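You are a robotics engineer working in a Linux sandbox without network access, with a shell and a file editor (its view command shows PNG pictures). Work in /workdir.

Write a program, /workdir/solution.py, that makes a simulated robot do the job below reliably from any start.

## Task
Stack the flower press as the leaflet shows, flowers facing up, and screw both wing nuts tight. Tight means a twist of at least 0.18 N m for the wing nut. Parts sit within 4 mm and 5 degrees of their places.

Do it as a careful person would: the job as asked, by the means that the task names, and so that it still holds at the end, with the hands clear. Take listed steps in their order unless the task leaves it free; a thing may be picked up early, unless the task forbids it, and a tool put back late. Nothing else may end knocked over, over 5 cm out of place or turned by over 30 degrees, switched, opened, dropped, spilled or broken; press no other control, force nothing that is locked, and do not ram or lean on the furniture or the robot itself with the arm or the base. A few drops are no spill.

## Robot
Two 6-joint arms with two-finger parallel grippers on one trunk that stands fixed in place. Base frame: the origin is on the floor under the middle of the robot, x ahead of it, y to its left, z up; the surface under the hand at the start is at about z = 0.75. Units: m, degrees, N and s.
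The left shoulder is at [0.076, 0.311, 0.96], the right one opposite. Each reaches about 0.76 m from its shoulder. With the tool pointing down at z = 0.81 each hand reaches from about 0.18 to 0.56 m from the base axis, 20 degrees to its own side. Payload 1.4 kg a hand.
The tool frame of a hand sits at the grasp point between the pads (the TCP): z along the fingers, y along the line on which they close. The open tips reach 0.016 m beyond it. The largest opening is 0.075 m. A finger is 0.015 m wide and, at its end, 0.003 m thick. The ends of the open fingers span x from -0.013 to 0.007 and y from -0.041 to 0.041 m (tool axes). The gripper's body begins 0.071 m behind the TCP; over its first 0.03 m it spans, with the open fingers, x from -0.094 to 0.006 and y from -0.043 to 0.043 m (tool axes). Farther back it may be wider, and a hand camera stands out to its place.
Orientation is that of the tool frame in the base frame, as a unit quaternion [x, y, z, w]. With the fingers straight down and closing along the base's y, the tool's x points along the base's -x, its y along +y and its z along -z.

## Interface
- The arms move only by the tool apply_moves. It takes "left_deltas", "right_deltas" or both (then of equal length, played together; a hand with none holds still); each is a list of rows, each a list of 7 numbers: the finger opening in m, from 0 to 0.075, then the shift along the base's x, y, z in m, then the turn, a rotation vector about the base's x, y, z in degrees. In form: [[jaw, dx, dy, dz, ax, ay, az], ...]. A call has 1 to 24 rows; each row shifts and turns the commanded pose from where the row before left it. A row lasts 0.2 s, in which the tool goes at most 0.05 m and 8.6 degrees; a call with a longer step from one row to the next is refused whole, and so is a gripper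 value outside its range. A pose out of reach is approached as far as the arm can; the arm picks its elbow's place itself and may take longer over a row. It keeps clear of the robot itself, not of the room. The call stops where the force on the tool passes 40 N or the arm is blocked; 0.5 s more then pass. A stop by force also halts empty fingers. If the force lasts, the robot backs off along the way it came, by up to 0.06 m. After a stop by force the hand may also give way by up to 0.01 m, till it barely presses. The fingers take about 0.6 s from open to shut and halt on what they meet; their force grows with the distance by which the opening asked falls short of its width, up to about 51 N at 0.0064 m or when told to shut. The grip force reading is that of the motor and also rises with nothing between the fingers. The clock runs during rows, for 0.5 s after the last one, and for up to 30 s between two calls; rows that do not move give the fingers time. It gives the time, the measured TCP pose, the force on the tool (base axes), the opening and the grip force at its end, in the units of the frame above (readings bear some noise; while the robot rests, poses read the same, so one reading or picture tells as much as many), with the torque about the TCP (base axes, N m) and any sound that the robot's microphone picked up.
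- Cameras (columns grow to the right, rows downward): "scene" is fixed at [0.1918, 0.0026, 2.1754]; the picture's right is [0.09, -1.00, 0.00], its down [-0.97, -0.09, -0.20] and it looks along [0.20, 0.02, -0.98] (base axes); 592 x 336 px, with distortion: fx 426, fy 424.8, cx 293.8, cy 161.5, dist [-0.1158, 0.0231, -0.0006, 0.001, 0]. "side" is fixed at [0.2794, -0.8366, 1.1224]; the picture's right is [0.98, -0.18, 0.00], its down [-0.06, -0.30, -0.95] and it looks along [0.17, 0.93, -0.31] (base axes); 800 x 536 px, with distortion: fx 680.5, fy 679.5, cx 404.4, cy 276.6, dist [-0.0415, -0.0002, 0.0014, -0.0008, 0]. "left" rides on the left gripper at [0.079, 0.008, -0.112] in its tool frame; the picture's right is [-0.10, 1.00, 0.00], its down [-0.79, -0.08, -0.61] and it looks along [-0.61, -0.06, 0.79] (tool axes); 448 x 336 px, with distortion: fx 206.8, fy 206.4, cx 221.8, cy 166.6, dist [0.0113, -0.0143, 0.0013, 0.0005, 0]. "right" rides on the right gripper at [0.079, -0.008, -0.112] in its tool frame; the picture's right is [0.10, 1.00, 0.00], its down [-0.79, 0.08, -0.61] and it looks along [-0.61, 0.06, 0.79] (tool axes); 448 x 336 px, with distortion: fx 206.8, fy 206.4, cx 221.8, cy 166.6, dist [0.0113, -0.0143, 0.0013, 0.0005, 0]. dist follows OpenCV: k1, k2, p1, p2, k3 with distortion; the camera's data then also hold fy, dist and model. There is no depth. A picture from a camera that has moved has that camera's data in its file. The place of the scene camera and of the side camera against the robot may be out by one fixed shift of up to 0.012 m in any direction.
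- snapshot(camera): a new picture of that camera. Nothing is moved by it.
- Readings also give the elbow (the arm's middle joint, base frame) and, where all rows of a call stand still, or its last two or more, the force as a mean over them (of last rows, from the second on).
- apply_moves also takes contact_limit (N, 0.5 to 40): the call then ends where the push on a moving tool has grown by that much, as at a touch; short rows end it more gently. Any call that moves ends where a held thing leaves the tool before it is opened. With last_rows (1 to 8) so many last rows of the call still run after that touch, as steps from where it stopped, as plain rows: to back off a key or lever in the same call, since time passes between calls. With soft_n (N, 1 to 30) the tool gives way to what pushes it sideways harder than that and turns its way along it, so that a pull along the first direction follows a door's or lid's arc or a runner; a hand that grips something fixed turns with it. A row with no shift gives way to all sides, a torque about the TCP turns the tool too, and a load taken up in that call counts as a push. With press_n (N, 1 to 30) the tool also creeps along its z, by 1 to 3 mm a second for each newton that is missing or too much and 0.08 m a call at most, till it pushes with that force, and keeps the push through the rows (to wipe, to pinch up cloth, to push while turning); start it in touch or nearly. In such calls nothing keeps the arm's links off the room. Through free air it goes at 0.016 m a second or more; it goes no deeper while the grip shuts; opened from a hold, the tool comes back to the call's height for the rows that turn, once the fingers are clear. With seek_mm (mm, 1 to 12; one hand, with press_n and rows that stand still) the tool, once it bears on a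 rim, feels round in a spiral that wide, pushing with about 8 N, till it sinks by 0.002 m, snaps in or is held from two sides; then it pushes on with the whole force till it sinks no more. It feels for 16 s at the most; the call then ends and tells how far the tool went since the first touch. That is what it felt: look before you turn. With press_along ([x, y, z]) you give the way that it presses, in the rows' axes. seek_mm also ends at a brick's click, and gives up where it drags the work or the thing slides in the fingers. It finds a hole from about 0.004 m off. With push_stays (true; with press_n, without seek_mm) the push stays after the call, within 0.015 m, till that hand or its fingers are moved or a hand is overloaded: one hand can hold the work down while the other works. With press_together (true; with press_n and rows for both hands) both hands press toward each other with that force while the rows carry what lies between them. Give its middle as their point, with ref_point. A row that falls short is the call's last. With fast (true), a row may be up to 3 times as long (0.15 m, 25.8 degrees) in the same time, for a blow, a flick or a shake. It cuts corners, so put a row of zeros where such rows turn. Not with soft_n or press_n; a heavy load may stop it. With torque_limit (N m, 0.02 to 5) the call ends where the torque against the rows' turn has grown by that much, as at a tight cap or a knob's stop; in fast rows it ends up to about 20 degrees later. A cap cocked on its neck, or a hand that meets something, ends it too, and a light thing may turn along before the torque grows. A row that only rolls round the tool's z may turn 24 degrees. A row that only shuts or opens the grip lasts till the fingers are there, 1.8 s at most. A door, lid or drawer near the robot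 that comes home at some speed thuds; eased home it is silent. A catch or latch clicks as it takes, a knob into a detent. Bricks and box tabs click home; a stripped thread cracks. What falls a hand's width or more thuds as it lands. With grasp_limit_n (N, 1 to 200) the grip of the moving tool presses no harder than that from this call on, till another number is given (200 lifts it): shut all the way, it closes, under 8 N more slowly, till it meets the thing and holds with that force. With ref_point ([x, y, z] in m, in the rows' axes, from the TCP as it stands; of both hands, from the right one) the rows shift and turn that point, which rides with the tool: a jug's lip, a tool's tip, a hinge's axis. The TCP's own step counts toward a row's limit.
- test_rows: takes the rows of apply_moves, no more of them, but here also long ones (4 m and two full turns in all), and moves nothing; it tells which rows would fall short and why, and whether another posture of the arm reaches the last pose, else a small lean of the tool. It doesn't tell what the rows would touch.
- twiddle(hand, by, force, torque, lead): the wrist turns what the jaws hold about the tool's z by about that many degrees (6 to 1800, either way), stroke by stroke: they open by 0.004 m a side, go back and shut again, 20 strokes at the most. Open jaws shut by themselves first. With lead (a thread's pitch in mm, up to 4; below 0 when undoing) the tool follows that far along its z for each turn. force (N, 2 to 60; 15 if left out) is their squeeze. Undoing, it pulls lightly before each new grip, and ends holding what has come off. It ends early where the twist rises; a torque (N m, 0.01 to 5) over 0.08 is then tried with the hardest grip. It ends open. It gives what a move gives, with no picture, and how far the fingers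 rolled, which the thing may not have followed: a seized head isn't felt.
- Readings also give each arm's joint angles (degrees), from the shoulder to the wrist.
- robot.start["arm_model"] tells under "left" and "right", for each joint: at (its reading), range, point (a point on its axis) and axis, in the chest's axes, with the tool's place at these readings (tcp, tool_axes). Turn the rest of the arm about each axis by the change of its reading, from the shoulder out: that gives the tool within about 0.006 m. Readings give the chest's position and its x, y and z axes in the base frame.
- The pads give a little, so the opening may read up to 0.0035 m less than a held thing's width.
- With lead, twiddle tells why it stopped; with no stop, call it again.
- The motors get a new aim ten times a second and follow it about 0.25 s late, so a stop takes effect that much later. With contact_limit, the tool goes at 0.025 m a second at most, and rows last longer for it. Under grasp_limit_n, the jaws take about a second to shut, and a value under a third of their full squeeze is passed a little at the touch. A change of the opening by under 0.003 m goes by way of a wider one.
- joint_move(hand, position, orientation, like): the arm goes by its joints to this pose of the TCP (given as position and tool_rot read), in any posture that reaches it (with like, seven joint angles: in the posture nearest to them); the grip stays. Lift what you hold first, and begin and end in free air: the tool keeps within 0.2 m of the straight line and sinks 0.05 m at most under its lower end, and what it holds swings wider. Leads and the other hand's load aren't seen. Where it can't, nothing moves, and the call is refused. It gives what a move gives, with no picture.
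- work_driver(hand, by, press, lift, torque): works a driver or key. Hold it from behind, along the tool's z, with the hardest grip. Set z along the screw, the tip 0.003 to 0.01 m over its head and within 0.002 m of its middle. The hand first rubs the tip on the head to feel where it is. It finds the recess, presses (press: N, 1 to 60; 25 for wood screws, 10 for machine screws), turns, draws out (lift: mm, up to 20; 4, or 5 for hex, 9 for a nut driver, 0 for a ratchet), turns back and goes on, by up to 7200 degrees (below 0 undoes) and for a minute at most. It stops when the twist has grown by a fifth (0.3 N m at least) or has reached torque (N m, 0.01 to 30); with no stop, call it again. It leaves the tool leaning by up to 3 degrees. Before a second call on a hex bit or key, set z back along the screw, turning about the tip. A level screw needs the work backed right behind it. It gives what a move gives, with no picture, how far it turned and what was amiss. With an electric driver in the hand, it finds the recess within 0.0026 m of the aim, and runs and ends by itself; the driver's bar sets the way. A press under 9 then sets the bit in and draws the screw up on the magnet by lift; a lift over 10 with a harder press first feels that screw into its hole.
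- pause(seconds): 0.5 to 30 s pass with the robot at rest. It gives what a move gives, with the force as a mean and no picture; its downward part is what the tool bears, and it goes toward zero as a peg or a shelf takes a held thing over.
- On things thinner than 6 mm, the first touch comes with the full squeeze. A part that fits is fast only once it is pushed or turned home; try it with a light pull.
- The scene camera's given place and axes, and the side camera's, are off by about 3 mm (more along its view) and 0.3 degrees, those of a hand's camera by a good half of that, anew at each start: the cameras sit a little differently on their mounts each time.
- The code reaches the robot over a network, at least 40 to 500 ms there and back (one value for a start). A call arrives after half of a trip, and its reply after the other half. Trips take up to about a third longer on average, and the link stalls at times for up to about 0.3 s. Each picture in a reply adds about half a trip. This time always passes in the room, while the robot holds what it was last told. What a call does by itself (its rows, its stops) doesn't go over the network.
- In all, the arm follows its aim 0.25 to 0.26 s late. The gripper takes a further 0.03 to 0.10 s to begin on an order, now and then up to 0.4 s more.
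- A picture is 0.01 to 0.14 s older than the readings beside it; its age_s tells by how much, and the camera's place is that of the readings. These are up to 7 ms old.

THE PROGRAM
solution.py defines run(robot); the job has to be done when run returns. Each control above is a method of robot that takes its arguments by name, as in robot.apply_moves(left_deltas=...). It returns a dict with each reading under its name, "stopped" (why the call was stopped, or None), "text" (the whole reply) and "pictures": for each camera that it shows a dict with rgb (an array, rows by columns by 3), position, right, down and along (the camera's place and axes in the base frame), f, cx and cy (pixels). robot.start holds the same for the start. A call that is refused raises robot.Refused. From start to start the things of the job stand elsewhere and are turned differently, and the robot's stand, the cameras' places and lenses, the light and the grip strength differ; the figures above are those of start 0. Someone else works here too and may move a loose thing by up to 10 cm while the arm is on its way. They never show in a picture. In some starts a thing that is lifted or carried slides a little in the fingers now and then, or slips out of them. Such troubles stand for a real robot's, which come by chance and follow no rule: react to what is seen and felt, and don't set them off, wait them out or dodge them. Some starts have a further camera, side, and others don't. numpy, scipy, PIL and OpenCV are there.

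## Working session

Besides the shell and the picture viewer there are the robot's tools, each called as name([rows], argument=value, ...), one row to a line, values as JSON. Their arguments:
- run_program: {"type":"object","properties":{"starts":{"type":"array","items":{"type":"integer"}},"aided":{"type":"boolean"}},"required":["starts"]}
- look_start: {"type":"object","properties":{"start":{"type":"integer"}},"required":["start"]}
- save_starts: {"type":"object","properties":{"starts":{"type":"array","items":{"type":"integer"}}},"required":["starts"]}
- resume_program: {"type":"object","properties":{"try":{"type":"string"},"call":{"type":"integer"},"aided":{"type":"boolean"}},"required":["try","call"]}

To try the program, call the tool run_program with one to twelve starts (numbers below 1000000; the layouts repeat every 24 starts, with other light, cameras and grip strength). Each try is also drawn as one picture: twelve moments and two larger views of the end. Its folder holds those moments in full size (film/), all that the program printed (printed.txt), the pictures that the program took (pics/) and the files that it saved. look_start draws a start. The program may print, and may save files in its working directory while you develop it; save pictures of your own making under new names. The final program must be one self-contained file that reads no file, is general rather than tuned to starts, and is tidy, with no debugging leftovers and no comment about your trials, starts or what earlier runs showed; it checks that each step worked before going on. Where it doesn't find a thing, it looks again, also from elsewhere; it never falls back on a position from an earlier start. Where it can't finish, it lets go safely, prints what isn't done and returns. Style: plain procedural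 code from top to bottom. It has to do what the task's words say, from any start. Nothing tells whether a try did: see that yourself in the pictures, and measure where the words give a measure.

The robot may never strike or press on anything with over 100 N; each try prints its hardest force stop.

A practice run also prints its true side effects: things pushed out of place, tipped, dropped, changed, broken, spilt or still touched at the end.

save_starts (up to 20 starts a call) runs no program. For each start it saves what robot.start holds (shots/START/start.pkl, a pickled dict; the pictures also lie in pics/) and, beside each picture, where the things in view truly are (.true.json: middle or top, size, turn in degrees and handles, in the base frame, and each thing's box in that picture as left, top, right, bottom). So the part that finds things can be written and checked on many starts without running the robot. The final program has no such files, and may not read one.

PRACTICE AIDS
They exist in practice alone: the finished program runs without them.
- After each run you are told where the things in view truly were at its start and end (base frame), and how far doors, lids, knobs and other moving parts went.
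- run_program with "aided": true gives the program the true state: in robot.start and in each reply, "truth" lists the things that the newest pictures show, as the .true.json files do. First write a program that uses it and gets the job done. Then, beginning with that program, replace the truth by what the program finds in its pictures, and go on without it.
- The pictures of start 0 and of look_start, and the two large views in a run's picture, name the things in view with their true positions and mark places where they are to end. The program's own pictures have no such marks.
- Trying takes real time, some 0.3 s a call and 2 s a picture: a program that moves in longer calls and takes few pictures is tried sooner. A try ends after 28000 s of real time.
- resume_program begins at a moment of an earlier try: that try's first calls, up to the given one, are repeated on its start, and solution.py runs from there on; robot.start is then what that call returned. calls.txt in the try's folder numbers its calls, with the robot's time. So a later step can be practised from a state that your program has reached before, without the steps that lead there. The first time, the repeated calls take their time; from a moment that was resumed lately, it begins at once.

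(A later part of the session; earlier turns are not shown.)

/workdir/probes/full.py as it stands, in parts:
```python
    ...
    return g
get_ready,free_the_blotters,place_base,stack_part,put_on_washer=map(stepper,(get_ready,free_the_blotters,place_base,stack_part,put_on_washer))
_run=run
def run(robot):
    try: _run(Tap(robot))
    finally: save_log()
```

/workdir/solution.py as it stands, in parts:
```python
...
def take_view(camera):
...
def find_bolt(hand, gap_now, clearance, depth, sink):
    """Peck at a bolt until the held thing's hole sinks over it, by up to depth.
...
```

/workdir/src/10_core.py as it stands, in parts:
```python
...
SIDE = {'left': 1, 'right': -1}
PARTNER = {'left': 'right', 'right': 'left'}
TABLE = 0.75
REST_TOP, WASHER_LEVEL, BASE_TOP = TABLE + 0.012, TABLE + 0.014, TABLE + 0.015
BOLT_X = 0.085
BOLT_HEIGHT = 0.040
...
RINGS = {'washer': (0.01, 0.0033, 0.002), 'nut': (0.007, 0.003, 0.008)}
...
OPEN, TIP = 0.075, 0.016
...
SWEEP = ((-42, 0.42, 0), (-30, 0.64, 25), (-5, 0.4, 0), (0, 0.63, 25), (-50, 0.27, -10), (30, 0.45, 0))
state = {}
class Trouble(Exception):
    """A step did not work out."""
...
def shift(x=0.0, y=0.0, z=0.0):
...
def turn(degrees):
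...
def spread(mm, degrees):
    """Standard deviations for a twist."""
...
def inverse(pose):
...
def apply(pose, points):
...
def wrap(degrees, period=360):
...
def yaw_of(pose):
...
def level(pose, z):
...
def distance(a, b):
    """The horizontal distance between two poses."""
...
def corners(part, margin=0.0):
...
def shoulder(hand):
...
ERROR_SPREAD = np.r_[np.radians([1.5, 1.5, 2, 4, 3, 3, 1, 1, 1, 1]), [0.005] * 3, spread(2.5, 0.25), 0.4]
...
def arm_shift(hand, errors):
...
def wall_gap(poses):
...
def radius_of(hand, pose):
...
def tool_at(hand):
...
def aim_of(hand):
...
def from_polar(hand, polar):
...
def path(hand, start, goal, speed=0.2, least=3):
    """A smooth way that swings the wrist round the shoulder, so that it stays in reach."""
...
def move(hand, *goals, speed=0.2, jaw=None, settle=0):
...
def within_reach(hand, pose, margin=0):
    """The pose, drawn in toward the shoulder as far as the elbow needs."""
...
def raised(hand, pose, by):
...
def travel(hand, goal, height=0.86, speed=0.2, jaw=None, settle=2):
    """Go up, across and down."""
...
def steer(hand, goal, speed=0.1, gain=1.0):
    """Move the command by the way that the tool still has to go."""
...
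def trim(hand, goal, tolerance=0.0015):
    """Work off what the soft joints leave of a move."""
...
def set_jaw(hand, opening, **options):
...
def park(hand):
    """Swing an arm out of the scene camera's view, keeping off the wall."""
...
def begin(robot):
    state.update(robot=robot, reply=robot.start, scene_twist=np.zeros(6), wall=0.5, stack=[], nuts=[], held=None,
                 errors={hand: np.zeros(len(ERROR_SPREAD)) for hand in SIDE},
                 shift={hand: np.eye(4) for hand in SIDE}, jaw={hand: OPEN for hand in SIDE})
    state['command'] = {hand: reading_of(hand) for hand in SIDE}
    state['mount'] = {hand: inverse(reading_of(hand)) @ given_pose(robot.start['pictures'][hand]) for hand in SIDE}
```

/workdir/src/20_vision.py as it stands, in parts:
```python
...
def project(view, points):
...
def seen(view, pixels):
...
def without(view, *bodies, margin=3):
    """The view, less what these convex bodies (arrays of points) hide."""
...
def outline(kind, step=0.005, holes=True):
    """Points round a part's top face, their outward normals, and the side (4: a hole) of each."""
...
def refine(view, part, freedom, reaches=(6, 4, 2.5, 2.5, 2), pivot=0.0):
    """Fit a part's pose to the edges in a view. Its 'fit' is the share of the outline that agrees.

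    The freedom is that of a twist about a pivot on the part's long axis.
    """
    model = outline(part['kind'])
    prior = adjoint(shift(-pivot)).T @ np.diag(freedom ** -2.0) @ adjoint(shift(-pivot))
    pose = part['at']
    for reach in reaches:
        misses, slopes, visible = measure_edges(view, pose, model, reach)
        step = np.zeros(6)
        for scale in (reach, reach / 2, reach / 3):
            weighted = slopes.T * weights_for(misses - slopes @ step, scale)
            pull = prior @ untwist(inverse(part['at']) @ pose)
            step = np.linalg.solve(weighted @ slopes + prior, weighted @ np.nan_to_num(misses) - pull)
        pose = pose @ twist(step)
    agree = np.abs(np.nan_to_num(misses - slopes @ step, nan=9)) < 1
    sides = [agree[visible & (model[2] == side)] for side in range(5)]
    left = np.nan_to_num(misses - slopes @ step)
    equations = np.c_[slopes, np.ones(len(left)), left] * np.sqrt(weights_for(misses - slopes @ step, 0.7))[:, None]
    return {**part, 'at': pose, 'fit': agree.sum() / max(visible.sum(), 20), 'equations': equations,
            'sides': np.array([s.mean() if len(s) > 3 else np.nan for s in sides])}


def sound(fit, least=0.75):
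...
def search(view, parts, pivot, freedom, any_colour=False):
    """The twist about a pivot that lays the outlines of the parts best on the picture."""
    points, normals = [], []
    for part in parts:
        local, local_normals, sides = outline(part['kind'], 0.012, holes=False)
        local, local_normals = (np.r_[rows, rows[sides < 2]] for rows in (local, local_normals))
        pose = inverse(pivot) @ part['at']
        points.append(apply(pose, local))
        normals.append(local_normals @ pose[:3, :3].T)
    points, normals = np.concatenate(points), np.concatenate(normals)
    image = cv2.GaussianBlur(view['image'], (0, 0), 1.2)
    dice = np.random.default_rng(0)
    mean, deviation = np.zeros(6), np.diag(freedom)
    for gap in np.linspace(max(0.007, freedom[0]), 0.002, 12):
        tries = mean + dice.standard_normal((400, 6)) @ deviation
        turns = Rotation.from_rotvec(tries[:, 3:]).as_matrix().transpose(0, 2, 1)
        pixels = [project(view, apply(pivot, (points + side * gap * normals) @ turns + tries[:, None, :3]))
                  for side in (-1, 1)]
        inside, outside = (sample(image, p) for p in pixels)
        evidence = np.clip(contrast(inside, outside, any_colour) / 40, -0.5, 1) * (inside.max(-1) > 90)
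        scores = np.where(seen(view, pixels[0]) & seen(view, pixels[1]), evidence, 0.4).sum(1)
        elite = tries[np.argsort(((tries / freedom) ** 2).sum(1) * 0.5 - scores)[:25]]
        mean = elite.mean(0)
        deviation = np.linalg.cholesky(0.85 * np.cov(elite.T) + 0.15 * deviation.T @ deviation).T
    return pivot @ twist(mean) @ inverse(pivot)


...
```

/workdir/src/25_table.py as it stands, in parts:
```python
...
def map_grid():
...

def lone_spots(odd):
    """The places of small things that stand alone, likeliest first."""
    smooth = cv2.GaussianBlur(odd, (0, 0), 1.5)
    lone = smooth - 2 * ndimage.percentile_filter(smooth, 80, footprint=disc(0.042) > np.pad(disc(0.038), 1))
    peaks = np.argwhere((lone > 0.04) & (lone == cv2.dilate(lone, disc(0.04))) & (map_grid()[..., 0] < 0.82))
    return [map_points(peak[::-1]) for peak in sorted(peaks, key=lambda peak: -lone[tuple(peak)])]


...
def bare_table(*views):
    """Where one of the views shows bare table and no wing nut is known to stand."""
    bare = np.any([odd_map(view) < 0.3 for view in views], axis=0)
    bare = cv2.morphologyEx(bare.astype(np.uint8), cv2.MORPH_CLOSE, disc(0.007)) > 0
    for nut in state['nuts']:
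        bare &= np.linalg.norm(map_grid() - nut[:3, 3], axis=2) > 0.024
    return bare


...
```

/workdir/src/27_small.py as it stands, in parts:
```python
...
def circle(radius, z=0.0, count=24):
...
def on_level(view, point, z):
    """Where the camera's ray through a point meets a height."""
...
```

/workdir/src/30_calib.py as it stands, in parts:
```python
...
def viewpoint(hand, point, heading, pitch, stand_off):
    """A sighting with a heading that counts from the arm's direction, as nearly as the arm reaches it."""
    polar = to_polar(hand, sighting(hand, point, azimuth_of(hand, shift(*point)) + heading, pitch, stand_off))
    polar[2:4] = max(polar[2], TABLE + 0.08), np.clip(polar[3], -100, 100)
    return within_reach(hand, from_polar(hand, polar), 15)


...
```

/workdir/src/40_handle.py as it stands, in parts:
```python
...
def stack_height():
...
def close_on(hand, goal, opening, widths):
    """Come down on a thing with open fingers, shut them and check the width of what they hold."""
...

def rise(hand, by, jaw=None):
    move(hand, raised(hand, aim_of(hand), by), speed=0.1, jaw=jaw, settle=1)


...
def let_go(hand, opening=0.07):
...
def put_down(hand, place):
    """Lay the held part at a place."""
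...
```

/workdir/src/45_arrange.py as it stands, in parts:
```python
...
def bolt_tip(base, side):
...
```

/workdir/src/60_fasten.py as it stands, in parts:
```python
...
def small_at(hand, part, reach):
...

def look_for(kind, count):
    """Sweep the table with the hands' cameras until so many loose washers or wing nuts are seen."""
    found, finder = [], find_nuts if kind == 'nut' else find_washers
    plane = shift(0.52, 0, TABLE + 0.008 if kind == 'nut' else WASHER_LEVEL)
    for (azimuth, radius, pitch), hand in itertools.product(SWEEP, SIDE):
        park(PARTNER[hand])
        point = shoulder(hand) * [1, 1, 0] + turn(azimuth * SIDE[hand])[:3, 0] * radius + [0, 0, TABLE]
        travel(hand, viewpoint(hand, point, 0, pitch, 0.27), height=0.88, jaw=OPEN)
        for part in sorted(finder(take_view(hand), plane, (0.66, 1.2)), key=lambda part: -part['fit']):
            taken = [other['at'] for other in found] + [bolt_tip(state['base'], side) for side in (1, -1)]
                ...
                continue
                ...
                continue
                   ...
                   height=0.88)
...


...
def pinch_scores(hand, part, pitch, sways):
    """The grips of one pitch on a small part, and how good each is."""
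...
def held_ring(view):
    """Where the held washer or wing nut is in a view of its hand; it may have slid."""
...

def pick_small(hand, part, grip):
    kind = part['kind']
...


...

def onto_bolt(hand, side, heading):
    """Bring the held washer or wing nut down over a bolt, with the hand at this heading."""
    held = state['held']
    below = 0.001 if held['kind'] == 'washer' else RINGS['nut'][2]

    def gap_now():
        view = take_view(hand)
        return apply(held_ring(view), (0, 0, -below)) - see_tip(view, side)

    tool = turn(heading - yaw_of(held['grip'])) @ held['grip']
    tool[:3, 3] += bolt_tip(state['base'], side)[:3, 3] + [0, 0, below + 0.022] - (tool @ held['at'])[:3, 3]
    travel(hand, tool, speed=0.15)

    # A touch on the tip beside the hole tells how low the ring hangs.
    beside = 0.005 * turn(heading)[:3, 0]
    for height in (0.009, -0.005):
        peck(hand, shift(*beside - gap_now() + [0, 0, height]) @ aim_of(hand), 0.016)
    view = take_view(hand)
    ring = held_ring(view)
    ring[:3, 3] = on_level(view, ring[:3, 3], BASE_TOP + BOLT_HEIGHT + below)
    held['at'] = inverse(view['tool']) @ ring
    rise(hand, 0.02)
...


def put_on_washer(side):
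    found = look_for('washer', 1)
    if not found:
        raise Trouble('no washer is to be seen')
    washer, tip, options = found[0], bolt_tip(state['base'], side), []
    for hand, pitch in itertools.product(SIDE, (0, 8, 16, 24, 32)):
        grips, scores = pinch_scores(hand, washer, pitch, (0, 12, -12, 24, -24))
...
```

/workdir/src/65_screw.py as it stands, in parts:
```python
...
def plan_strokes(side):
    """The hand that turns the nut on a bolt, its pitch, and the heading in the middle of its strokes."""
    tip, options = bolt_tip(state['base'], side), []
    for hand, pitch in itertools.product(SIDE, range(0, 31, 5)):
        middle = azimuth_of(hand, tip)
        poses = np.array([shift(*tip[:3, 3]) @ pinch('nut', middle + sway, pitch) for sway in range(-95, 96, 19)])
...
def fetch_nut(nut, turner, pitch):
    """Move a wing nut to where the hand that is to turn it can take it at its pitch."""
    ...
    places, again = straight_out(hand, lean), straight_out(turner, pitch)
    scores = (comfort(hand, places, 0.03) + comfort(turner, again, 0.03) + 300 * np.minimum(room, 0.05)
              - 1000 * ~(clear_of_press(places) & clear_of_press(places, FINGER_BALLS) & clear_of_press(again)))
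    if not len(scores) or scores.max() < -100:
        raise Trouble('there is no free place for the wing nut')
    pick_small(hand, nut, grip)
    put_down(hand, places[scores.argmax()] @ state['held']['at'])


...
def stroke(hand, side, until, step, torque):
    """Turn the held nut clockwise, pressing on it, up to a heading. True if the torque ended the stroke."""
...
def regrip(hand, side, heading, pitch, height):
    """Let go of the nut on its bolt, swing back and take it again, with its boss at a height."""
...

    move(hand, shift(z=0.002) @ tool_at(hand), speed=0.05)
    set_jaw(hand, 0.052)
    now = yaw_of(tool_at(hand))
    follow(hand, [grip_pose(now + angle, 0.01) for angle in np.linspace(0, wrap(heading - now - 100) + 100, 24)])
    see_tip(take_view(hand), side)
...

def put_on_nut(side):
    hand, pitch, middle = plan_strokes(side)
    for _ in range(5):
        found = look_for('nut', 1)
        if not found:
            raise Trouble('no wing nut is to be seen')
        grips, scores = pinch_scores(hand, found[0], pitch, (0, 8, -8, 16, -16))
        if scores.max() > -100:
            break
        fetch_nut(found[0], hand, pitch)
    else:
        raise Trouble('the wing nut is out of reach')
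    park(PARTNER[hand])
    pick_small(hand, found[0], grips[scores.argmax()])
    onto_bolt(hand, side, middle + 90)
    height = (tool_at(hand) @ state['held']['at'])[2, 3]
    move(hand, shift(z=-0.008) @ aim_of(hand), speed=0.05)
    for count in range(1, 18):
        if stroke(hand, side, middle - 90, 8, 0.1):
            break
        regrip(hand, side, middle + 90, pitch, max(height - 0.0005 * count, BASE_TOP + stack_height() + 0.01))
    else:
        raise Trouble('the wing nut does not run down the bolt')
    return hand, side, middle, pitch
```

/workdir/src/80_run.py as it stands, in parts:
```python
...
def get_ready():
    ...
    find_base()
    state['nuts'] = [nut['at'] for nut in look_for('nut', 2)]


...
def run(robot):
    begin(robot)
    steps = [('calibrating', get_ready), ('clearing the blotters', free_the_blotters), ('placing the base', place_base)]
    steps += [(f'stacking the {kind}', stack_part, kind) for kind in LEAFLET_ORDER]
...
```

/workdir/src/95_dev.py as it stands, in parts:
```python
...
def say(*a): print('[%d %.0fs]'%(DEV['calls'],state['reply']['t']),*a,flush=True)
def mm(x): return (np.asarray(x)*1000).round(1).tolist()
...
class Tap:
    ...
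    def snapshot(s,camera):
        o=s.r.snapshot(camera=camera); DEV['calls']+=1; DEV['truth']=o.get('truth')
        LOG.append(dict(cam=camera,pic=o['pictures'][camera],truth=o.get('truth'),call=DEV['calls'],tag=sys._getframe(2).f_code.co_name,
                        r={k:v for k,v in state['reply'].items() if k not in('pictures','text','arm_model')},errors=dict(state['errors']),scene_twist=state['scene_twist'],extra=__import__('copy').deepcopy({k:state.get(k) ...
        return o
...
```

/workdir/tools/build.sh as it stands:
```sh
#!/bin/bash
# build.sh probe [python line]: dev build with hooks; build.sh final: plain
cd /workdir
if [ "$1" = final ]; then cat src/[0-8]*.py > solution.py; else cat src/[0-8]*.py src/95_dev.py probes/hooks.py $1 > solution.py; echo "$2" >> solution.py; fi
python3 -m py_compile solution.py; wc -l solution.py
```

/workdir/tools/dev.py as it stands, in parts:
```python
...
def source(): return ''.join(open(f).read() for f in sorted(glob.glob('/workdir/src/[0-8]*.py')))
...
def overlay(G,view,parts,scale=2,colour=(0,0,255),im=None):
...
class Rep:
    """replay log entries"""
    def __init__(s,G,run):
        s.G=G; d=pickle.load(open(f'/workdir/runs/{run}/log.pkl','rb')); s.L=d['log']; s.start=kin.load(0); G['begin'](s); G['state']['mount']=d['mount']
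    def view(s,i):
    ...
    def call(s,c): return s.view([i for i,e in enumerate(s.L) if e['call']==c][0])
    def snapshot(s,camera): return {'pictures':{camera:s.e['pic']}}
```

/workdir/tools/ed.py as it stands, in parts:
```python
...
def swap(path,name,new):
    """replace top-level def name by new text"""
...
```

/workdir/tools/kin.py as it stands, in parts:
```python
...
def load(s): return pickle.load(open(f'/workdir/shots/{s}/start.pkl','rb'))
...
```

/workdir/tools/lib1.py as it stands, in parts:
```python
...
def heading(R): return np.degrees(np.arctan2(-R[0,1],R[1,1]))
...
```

```bash
cd /workdir && python3 - <<'E'
import sys; sys.path.insert(0,'tools'); from ed import *
sub('src/20_vision.py',"    model = outline(part['kind'])\n    prior","    model = part.get('outline') or outline(part['kind'])\n    prior")
sub('src/20_vision.py',"""        local, local_normals, sides = outline(part['kind'], 0.012, holes=False)
""","""        local, local_normals, sides = part.get('outline') or outline(part['kind'], 0.012, holes=False)
""")
swap('src/60_fasten.py','see_tip','''
def press_at(view, base):
    """The stacked press as one part, with those edges of its base and its board that stand out in a view."""
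    rows = []
    for kind, place, other, other_place in (('base', np.eye(4), 'board', state['top']),
                                            ('board', state['top'], 'base', np.eye(4))):
        points, normals, sides = outline(kind, holes=False)
        points = apply(place, points)
        beside = without(view, corners({'kind': other, 'at': base @ other_place}), margin=1)
        keep = seen(beside, project(view, apply(base, points + 0.002 * normals))) | (sides < 2) & (kind == 'board')
        rows.append((points[keep], normals[keep], sides[keep]))
    return {'kind': 'base', 'at': base, 'outline': tuple(np.concatenate(column) for column in zip(*rows))}


def see_tip(view, side):
    """The tip of a bolt, told by the edges of the press round it."""
    guess = level(state['base'], BASE_TOP)
    for widen in (0, 1, 2):
        if widen:
            guess = search(view, [press_at(view, guess)], bolt_tip(guess, side),
                           spread([6 * widen, 6 * widen, 1], [0.3, 0.3, 3 * widen])) @ guess
        fit = refine(view, press_at(view, guess), spread([4, 4, 1.5], [0.4, 0.4, 1.5]), pivot=side * BOLT_X)
        if sound(fit, 0.75 - 0.07 * widen):
            tip = bolt_tip(fit['at'], side)
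            tip[:3, 3] = on_level(view, tip[:3, 3], BASE_TOP + BOLT_HEIGHT)
            state['base'] = level(tip @ shift(-side * BOLT_X), BASE_TOP)
            return tip[:3, 3]
    raise Trouble('the press is not where it was seen')
''')
E
cat > tools/wa1.py <<'E'
import sys; sys.path.insert(0,'/workdir/tools')
from dev import *
exec(source())
run=sys.argv[1]; R=Rep(globals(),run); ims=[]; last=None
want=[int(a) for a in sys.argv[2:]]
_r=refine
def refine(*a,**k):
    global F; F=_r(*a,**k); return F
for i,e in enumerate(R.L):
    if e['tag'] not in('gap_now','onto_bolt','put_on_washer','regrip','put_on_nut') and e['call'] not in want: continue
    if want and not min(want)-8<e['call']<=max(want): continue
    v=R.view(i)
    if last is not None: state['base']=last
    side=min((1,-1),key=lambda s:distance(bolt_tip(state['base'],s),v['tool']))
    try:
        ring=held_ring(v) if state['held'] else None
        tip=see_tip(v,side)
    except Trouble as t: print(e['call'],t); continue
    last=state['base']; b=F['at']
    print(e['call'],e['cam'],round(F['fit'],2),F['sides'][:4].round(1),'z',round((b[2,3]-BASE_TOP)*1e3,1),'gap',ring is not None and ((ring[:3,3]-tip)*1e3).round(1),(tip*1e3).round(1)[:2])
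    if e['call'] in want:
        s=3; im=overlay(globals(),v,[],s); c=project(v,tip)
        for u in project(v,apply(b,F['outline'][0])): cv2.circle(im,tuple((((u+.5)*s-.5)*16).astype(int)),16,(0,0,255),-1,cv2.LINE_AA,4)
        for u in project(v,apply(bolt_tip(b,side),np.r_[circle(.003,0,8),circle(.003,-.011,8)])): cv2.circle(im,tuple((((u+.5)*s-.5)*16).astype(int)),12,(0,255,0),-1,cv2.LINE_AA,4)
        ims.append(cv2.getRectSubPix(im,(500,450),(float(c[0]*s),float(c[1]*s-50))))
while len(ims)%3: ims.append(ims[0]*0)
if ims: cv2.imwrite('view/a.png',np.vstack([np.hstack(ims[i:i+3]) for i in range(0,len(ims),3)]))
E
python3 tools/wa1.py 023_start7 583 597 625 655 692 697
```

```text
583 right 1.0 [nan  1.  1.  1.] z -0.7 gap [-3.2  5.7 27.8] [ 473.3 -107.1]
585 right 1.0 [nan  1.  1.  1.] z -0.6 gap [-2.1  5.6 11. ] [ 473.4 -107.5]
587 right 1.0 [nan  1.  1.  1.] z -0.4 gap [-2.6  5.7 -0.2] [ 473.8 -107.5]
589 right 1.0 [nan  1.  1.  1.] z -0.0 gap [-4.9  2.8  7.6] [ 473.  -107.2]
591 right 1.0 [nan  1.  1.  1.] z -0.4 gap [ 0.4  2.5 14.7] [ 473.4 -107.3]
593 right 1.0 [nan  1.  1.  1.] z -0.6 gap [-0.3  0.7  0.3] [ 473.4 -107.7]
595 right 1.0 [nan  1.  1.  1.] z -0.7 gap [-1.1 -0.1  0.6] [ 473.  -106.8]
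597 right 1.0 [nan  1.  1.  1.] z -0.3 gap [-0.6  1.2 -3. ] [ 473.5 -107.2]
600 right 1.0 [nan  1.  1.  1.] z -0.3 gap False [ 472.8 -107.4]
619 left 1.0 [1. 1. 1. 1.] z 1.2 gap [ 2.6  2.8 22.1] [413.7  54.2]
621 left 1.0 [ 1. nan  1.  1.] z -0.1 gap [ 3.  -3.2 10.7] [412.7  52.7]
623 left 1.0 [ 1. nan  1.  1.] z -0.2 gap [ 2.2 -4.6  0. ] [412.8  52.7]
625 left 1.0 [ 1. nan  1.  1.] z 0.2 gap [-1.7 -1.   7.6] [413.1  52.5]
647 left 1.0 [1. 1. 1. 1.] z 0.9 gap [ 0.5 -5.6 32.1] [414.   54.4]
649 left 1.0 [ 1. nan  1.  1.] z 0.2 gap [ 4.5 -1.9 10.1] [413.2  53.1]
651 left 1.0 [ 1. nan  1.  1.] z -0.2 gap [ 3.2 -4.5  0.1] [412.3  52.4]
653 left 0.97 [0.9 nan 1.  1. ] z 0.4 gap [-0.9 -1.1  7.2] [413.2  52.8]
655 left 0.96 [ 1. nan  1.  1.] z 0.3 gap [ 0.7 -5.2 16.1] [412.3  52.4]
674 left 1.0 [ 1. nan  1.  1.] z -0.4 gap [-4.5 -4.5 20.4] [413.9  54.3]
676 left 1.0 [ 1. nan  1.  1.] z 0.3 gap [ 6.1 -2.1 10.6] [412.7  52.5]
678 left 0.97 [0.9 nan 1.  1. ] z 0.2 gap [ 2.5 -4.9 -0. ] [412.6  52.3]
680 left 1.0 [ 1. nan  1.  1.] z 0.5 gap [-1.3 -1.5  6.9] [412.9  52.1]
682 left 1.0 [ 1. nan  1.  1.] z -0.1 gap [ 2.1 -5.8 17.6] [412.7  53.2]
684 left 1.0 [ 1. nan  1.  1.] z -0.5 gap [-1.8 -1.8  0.8] [412.7  52.7]
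686 left 1.0 [ 1. nan  1.  1.] z -0.5 gap [-2.2 -2.8  0.9] [412.7  52.8]
688 left 1.0 [ 1. nan  1.  1.] z -0.4 gap [-0.9 -1.7  0.7] [412.3  52.5]
690 left 1.0 [ 1. nan  1.  1.] z -0.3 gap [ 0.3 -3.1  0.7] [412.4  52.7]
692 left 1.0 [ 1. nan  1.  1.] z -0.2 gap [-1.4 -2.4  1. ] [412.8  52.6]
694 left 1.0 [ 1. nan  1.  1.] z -0.0 gap [ 0.2 -0.6 -2.2] [412.7  53. ]
697 left 1.0 [1. 1. 1. 1.] z 2.0 gap False [413.1  52.4]
```

View /workdir/view/a.png

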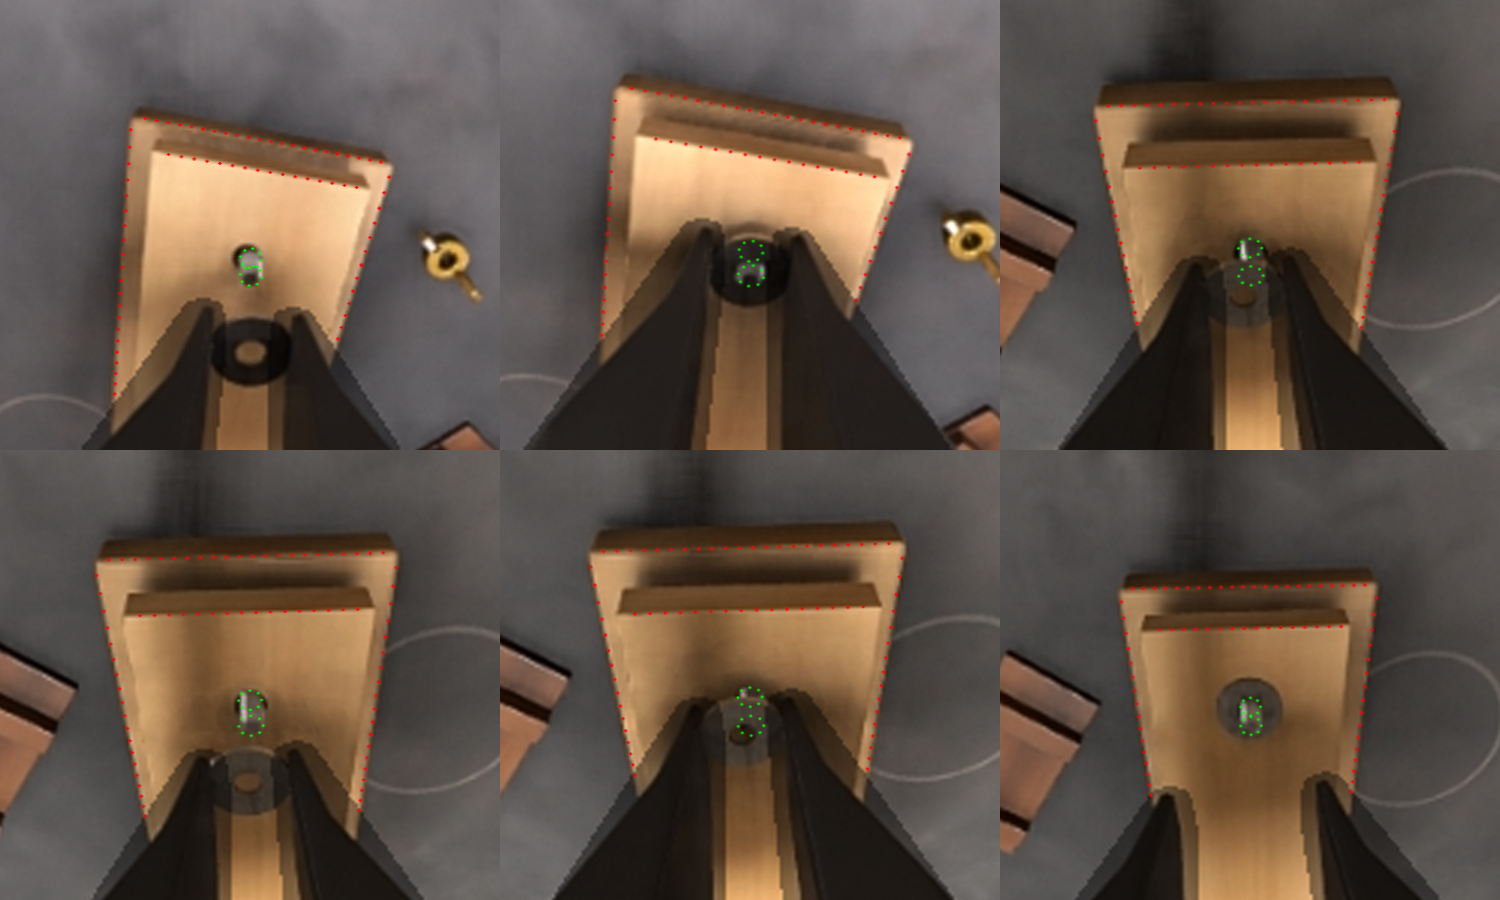

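```bash
cd /workdir && python3 - <<'E'
import sys; sys.path.insert(0,'tools'); from ed import *
sub('src/60_fasten.py'," | (sides < 2) & (kind == 'board')","")
E
python3 tools/wa1.py 023_start7 | awk 'NR%2==0 || /597|694|not/'; grep -n "blocked" -B3 -A2 runs/023_start7/calls.txt | head -20; ls runs/023_start7 | head -30
```

```text
585 right 1.0 [nan  1.  1.  1.] z -0.7 gap [-2.   5.4 11. ] [ 473.4 -107.4]
589 right 1.0 [nan  1.  1.  1.] z -0.1 gap [-4.9  2.7  7.6] [ 473. -107.]
593 right 1.0 [nan  1.  1.  1.] z -0.7 gap [-0.2  0.6  0.3] [ 473.4 -107.5]
597 right 1.0 [nan  1.  1.  1.] z -0.4 gap [-0.6  1.  -3. ] [ 473.4 -107. ]
619 left 1.0 [1. 1. 1. 1.] z 1.1 gap [ 2.8  2.4 22.1] [413.6  54.6]
623 left 1.0 [ 1. nan  1.  1.] z -0.1 gap [ 2.3 -4.8  0. ] [412.7  52.9]
647 left 1.0 [1. 1. 1. 1.] z 0.9 gap [ 0.6 -5.9 32.1] [413.8  54.8]
651 left 1.0 [ 1. nan  1.  1.] z 0.0 gap [ 3.2 -4.7  0.1] [412.3  52.6]
655 left 0.97 [ 1. nan  1.  1.] z 0.0 gap [ 0.7 -5.5 16.1] [412.2  52.6]
676 left 1.0 [ 1. nan  1.  1.] z 0.4 gap [ 6.1 -2.3 10.6] [412.7  52.7]
680 left 1.0 [ 1. nan  1.  1.] z 0.5 gap [-1.3 -1.6  6.9] [412.9  52.3]
684 left 1.0 [ 1. nan  1.  1.] z -0.3 gap [-1.7 -2.   0.8] [412.7  52.9]
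688 left 1.0 [ 1. nan  1.  1.] z -0.3 gap [-0.8 -1.9  0.7] [412.3  52.7]
692 left 1.0 [ 1. nan  1.  1.] z -0.1 gap [-1.3 -2.6  1. ] [412.7  52.8]
694 left 1.0 [ 1. nan  1.  1.] z 0.1 gap [ 0.2 -0.7 -2.2] [412.7  53.1]
697 left 1.0 [1. 1. 1. 1.] z 1.9 gap False [413.   52.7]
calls.txt
ck_01.pkl
ck_02.pkl
ck_03.pkl
ck_04.pkl
ck_05.pkl
ck_06.pkl
ck_07.pkl
ck_08.pkl
ck_09.pkl
ck_10.pkl
ck_11.pkl
ck_12.pkl
ck_13.pkl
film
film.png
log.pkl
pics
printed.txt
solution.py
```

```bash
cd /workdir && ls runs/023_start7/pics | wc -l; ls runs/023_start7/pics | sed -n '1,14p'; du -sh runs/023_start7 runs; df -h . | tail -1; python3 - <<'E'
import pickle,cv2,numpy as np,glob
d=pickle.load(open('runs/023_start7/log.pkl','rb'))['log']; print(len(d),[(e['call'],e['cam']) for e in d[:6]])
for e in d[:3]+d[-1:]:
    for f in glob.glob('runs/023_start7/pics/%03d_*.png'%e['call']): print(f,np.abs(cv2.imread(f)[...,::-1].astype(int)-e['pic']['rgb']).max())
E
cat tools/pics.py; sed -n 1,5p runs/023_start7/calls.txt
```

```text
652
000_left.json
000_left.png
000_right.json
000_right.png
000_scene.json
000_scene.png
000_side.json
000_side.png
004_scene.json
004_scene.png
006_scene.json
006_scene.png
007_scene.json
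007_scene.png
213M	runs/023_start7
926M	runs
/dev/vda        252G  2.9G   79G   4% /
322 [(3, 'scene'), (5, 'scene'), (6, 'scene'), (8, 'left'), (10, 'left'), (12, 'left')]
runs/023_start7/pics/006_scene.png 51
import sys,pickle,numpy as np,cv2
# pics.py run cols scale idx...
run,cols,sc=sys.argv[1],int(sys.argv[2]),float(sys.argv[3]); L=pickle.load(open(f'/workdir/runs/{run}/log.pkl','rb'))['log']
idx=[]
for a in sys.argv[4:]:
    if ':' in a: idx+=list(range(len(L)))[slice(*[int(x) if x else None for x in a.split(':')])]
    elif a[0]=='c': lo,hi=(a[1:].split('-')*2)[:2]; idx+=[i for i,e in enumerate(L) if int(lo)<=e['call']<=int(hi)]
    else: idx.append(int(a)%len(L))
ims=[]
for i in idx:
    im=cv2.resize(L[i]['pic']['rgb'][...,::-1],(int(448*sc),int(336*sc)),interpolation=cv2.INTER_CUBIC if sc>1 else cv2.INTER_AREA)
    cv2.putText(im,'%d c%d %s %s'%(i,L[i]['call'],L[i]['cam'][0],L[i]['tag']),(3,im.shape[0]-5),0,.45,(0,255,255),1); ims.append(im)
while len(ims)%cols: ims.append(ims[0]*0)
cv2.imwrite('/workdir/view/a.png',np.vstack([np.hstack(ims[i:i+cols]) for i in range(0,len(ims),cols)]))
1 3.2 s apply_moves
2 5.6 s apply_moves
3 5.8 s snapshot
4 8.3 s apply_moves
5 8.5 s snapshot
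```

```bash
cd /workdir && python3 - <<'E'
import sys; sys.path.insert(0,'tools'); from ed import *
# lighter logs
sub('src/95_dev.py',"pic=o['pictures'][camera],","pic={k:v for k,v in o['pictures'][camera].items() if k!='rgb'},")
sub('src/95_dev.py',"'nuts','top'","'loose','top'")
sub('tools/dev.py',"    def snapshot(s,camera): return {'pictures':{camera:s.e['pic']}}","""    def snapshot(s,camera): return {'pictures':{camera:{**s.e['pic'],'rgb':rgb_of(s.run,s.e)}}}
def rgb_of(run,e):
    import cv2
    return e['pic']['rgb'] if 'rgb' in e['pic'] else cv2.imread('/workdir/runs/%s/pics/%03d_%s.png'%(run,e['call']+1,e['cam']))[...,::-1]""")
sub('tools/dev.py',"s.G=G; d=","s.G=G; s.run=run; d=")
sub('tools/pics.py',"L[i]['pic']['rgb']","__import__('dev').rgb_of(run,L[i])")
sub('src/10_core.py',"stack=[], nuts=[], held=None,\n","stack=[], held=None,\n                 loose={'washer': [], 'nut': []}, wings={},\n")
swap('src/25_table.py','lone_spots','')
sub('src/25_table.py',"""    for nut in state['nuts']:
        bare &= np.linalg.norm(map_grid() - nut[:3, 3], axis=2) > 0.024""","""    for nut in state['loose']['nut']:
        bare &= np.linalg.norm(map_grid() - nut['at'][:3, 3], axis=2) > 0.024""")
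sub('src/30_calib.py',"    return within_reach(hand, from_polar(hand, polar), 15)","    pose = within_reach(hand, from_polar(hand, polar), 15)\n    return shift(y=min(wall_gap(pose) - 0.02, 0)) @ pose")
sub('src/80_run.py',"    state['nuts'] = [nut['at'] for nut in look_for('nut', 2)]\n","")
sub('src/80_run.py',"('calibrating', get_ready), (","('calibrating', get_ready), ('looking for the wing nuts', sweep, 'nut', 2),\n             (")
f='src/60_fasten.py'
swap(f,'look_for','''
def look_closely(part):
    """Look at a washer or wing nut with the nearer hand; None if it is not there."""
    hand = min(SIDE, key=lambda hand: radius_of(hand, part['at']))
    park(PARTNER[hand])
    pitch = 10 + 100 * max(radius_of(hand, part['at']) - 0.5, 0)
    travel(hand, viewpoint(hand, part['at'][:3, 3], 0, pitch, 0.19), height=0.88, jaw=OPEN)
    return small_at(hand, part, 0.015)


def is_new(part):
    known = [other['at'] for other in state['loose'][part['kind']]] + [bolt_tip(state['base'], side) for side in (1, -1)]
    return min(distance(part['at'], pose) for pose in known) > 0.016


def sweep(kind, count):
    """Go over the table with the hands' cameras until so many loose washers or wing nuts are known."""
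    finder = find_nuts if kind == 'nut' else find_washers
    plane = shift(0.52, 0, TABLE + RINGS['nut'][2] if kind == 'nut' else WASHER_LEVEL)
    for views, hand in itertools.product((SWEEP[:4], SWEEP[4:]), SIDE):
        for azimuth, radius, pitch in views:
            if len(state['loose'][kind]) >= count:
                return
            park(PARTNER[hand])
            point = shoulder(hand) * [1, 1, 0] + turn(azimuth * SIDE[hand])[:3, 0] * radius + [0, 0, TABLE]
            travel(hand, viewpoint(hand, point, 0, pitch, 0.27), height=0.88, jaw=OPEN)
            for part in finder(take_view(hand), plane, (0.66, 1.2)):
                part = part['fit'] > 0.8 and is_new(part) and look_closely(part)
                if part and is_new(part):
                    state['loose'][kind].append(part)


def look_for(kind, hand):
    """The loose washer or wing nut nearest to an arm, freshly seen."""
    known = state['loose'][kind]
    for _ in range(4):
        sweep(kind, 1)
        if not known:
            break
        known.sort(key=lambda part: -radius_of(hand, part['at']))
        part = look_closely(known.pop())
        if part:
            known.append(part)
            return part
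    raise Trouble(f'no loose {kind} is to be seen')
''')
swap(f,'pick_small','''
def touch_down(hand, touch):
    """Feel down to a pose at which the tool must touch something, and learn its true height from that."""
    move(hand, raised(hand, touch, 0.024), speed=0.12, settle=1)
    trim(hand, raised(hand, touch, 0.02), 0.002)
    for step in (0.014, *[0.006] * 6):
        before = tool_at(hand)[2, 3]
        move(hand, shift(z=-step) @ aim_of(hand), speed=0.06, settle=1)
        if before - tool_at(hand)[2, 3] < 0.0025:
            break
    excess = tool_at(hand)[2, 3] - touch[2, 3]
    if abs(excess) > 0.01:
        raise Trouble('the fingers do not touch at the height they should')
    state['errors'][hand] = state['errors'][hand] - excess * np.eye(len(ERROR_SPREAD))[12]
    state['shift'][hand] = arm_shift(hand, state['errors'][hand])


def pick_small(hand, part, grip):
    """Take a washer or wing nut: feel for what it lies on, look once more and shut the fingers on its ring."""
    kind, top = part['kind'], part['at'][2, 3]
    on_rest = kind == 'washer' and abs(top - WASHER_LEVEL) < 0.0005
    floor = TABLE + 0.004 if on_rest else top - (0.001 if kind == 'washer' else RINGS['nut'][2])
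    clearance = apply(part['at'] @ grip, (0.004, 0, TIP))[2] - floor

    def grip_pose(lift):
        return raised(hand, part['at'] @ grip, lift)

    def look_again():
        seen_now = small_at(hand, part, 0.012)
        if not seen_now or kind == 'nut' and abs(wrap(yaw_of(seen_now['at']) - yaw_of(part['at']), 180)) > 20:
            raise Trouble(f'the {kind} is not where it was seen')
        part['at'][:2, 3] = on_level(view_from(hand), seen_now['at'][:3, 3], top)[:2]

    travel(hand, grip_pose(0.045), jaw=0.03)
    look_again()
    touch_down(hand, grip_pose(-clearance))
    move(hand, grip_pose(0.035), speed=0.1, settle=2)
    look_again()
    close_on(hand, grip_pose(max(-clearance, 0)), 0.03, (0.009, 0.016) if kind == 'nut' else (0.015, 0.022))
    state['loose'][kind][:] = [other for other in state['loose'][kind] if other is not part]
    state['held'] = {'kind': kind, 'hand': hand, 'from': part['at'], 'grip': tool_at(hand),
                     'at': inverse(tool_at(hand)) @ part['at'] @ shift(z=0.001 * (kind == 'washer'))}
    state['held']['at'][1, 3] = 0
    rise(hand, 0.05)
'''.replace("on_level(view_from(hand), seen_now['at'][:3, 3], top)[:2]","seen_now['at'][:2, 3]"))
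swap(f,'onto_bolt','''
def onto_bolt(hand, side, heading):
    """Bring the held washer or wing nut down over a bolt, with the hand at this heading."""
    held = state['held']
    thickness = RINGS[held['kind']][2]

    def gap_now():
        view = take_view(hand)
        return apply(held_ring(view), (0, 0, -thickness)) - see_tip(view, side)

    def on_tip():
        tool = turn(heading - yaw_of(held['grip'])) @ held['grip']
        tool[:3, 3] += bolt_tip(state['base'], side)[:3, 3] - apply(tool @ held['at'], (0, 0, -thickness))
        return tool

    travel(hand, shift(z=0.03) @ on_tip(), speed=0.15)
    gap_now()
    touch_down(hand, on_tip() @ shift(y=0.0055))
    move(hand, shift(z=0.02) @ on_tip(), speed=0.1, settle=1)
    find_bolt(hand, gap_now, 0.0008, 0.011, 0.003 if held['kind'] == 'washer' else 0.0013)
''')
sub(f,"""    found = look_for('washer', 1)
    if not found:
        raise Trouble('no washer is to be seen')
    washer, tip, options = found[0], bolt_tip(state['base'], side), []
""","""    tip, options = bolt_tip(state['base'], side), []
    washer = look_for('washer', 'left' if tip[1, 3] > 0 else 'right')
""")
f='src/65_screw.py'
sub(f,"300 * np.minimum(room, 0.05)\n","300 * np.minimum(room, 0.05)\n              - 20 * np.linalg.norm(spots - state['base'][:3, 3], axis=1)\n")
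sub(f,"    put_down(hand, places[scores.argmax()] @ state['held']['at'])\n","""    nut['at'] = level(places[scores.argmax()] @ state['held']['at'], nut['at'][2, 3])
    put_down(hand, nut['at'])
    state['loose']['nut'].append(nut)
""")
swap(f,'put_on_nut','''
def put_on_nut(side):
    hand, pitch, middle = plan_strokes(side)
    for _ in range(5):
        nut = look_for('nut', hand)
        grips, scores = pinch_scores(hand, nut, pitch, (0, 8, -8, 16, -16))
        if scores.max() > -100:
            break
        fetch_nut(nut, hand, pitch)
    else:
        raise Trouble('the wing nut is out of reach')
    park(PARTNER[hand])
    pick_small(hand, nut, grips[scores.argmax()])
    onto_bolt(hand, side, middle + 90)
    height = (tool_at(hand) @ state['held']['at'])[2, 3]
    move(hand, shift(z=-0.004) @ aim_of(hand), speed=0.05)
    for count in range(1, 18):
        if stroke(hand, side, middle - 90, 8, 0.1):
            break
        regrip(hand, side, middle + 90, pitch, max(height - 0.0005 * count, BASE_TOP + stack_height() + 0.01))
    else:
        raise Trouble('the wing nut does not run down the bolt')
    return hand, side, middle, pitch
''')
sub(f,"    move(hand, shift(z=0.002) @ tool_at(hand), speed=0.05)\n    set_jaw(hand, 0.052)\n","    move(hand, shift(z=0.002) @ tool_at(hand), speed=0.05)\n    set_jaw(hand, 0.052)\n    state['held'] = None\n")
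sub('probes/full.py',"get_ready,free_the_blotters,place_base,stack_part,put_on_washer=map(stepper,(get_ready,free_the_blotters,place_base,stack_part,put_on_washer))","""get_ready,free_the_blotters,place_base,stack_part,put_on_washer=map(stepper,(get_ready,free_the_blotters,place_base,stack_part,put_on_washer))
_td=touch_down
def touch_down(hand,touch):
    z=state['errors'][hand][12]; _td(hand,touch); say('touch',hand,'excess',mm(z-state['errors'][hand][12]),'lag',mm((tool_at(hand)-aim_of(hand))[:3,3]))""")
E
grep -n "put_down" -A9 src/40_handle.py | sed -n 1,12p; tools/build.sh probes/full.py; python3 -m pyflakes solution.py 2>/dev/null | head
```

```text
119:def put_down(hand, place):
120-    """Lay the held part at a place."""
121-    goal = place @ inverse(state['held']['at'])
122-    travel(hand, raised(hand, goal, 0.03), speed=0.15)
123-    trim(hand, raised(hand, goal, 0.02), 0.003)
124-    steer(hand, goal, speed=0.05)
125-    let_go(hand, min(width_of(hand) + 0.015, OPEN))
126-
127-
128-def drag(hand, part, way):
1915 solution.py
```

```bash
cd /workdir && python3 - <<'E'
import sys; sys.path.insert(0,'tools'); from ed import *
sub('src/40_handle.py',"""    trim(hand, raised(hand, goal, 0.02), 0.003)
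    steer(hand, goal, speed=0.05)
    let_go(""","""    if state['held']['kind'] in RINGS:
        touch_down(hand, goal)
        move(hand, tool_at(hand), speed=0.05)
    else:
        trim(hand, raised(hand, goal, 0.02), 0.003)
        steer(hand, goal, speed=0.05)
    let_go(""")
s=open('src/60_fasten.py').read(); a=s.index('def touch_down'); b=s.index('def pick_small'); t=s[a:b]
open('src/60_fasten.py','w').write(s[:a]+s[b:]); sub('src/40_handle.py','def rise(',t+'def rise(')
E
tools/build.sh probes/full.py
```

```text
1919 solution.py
```

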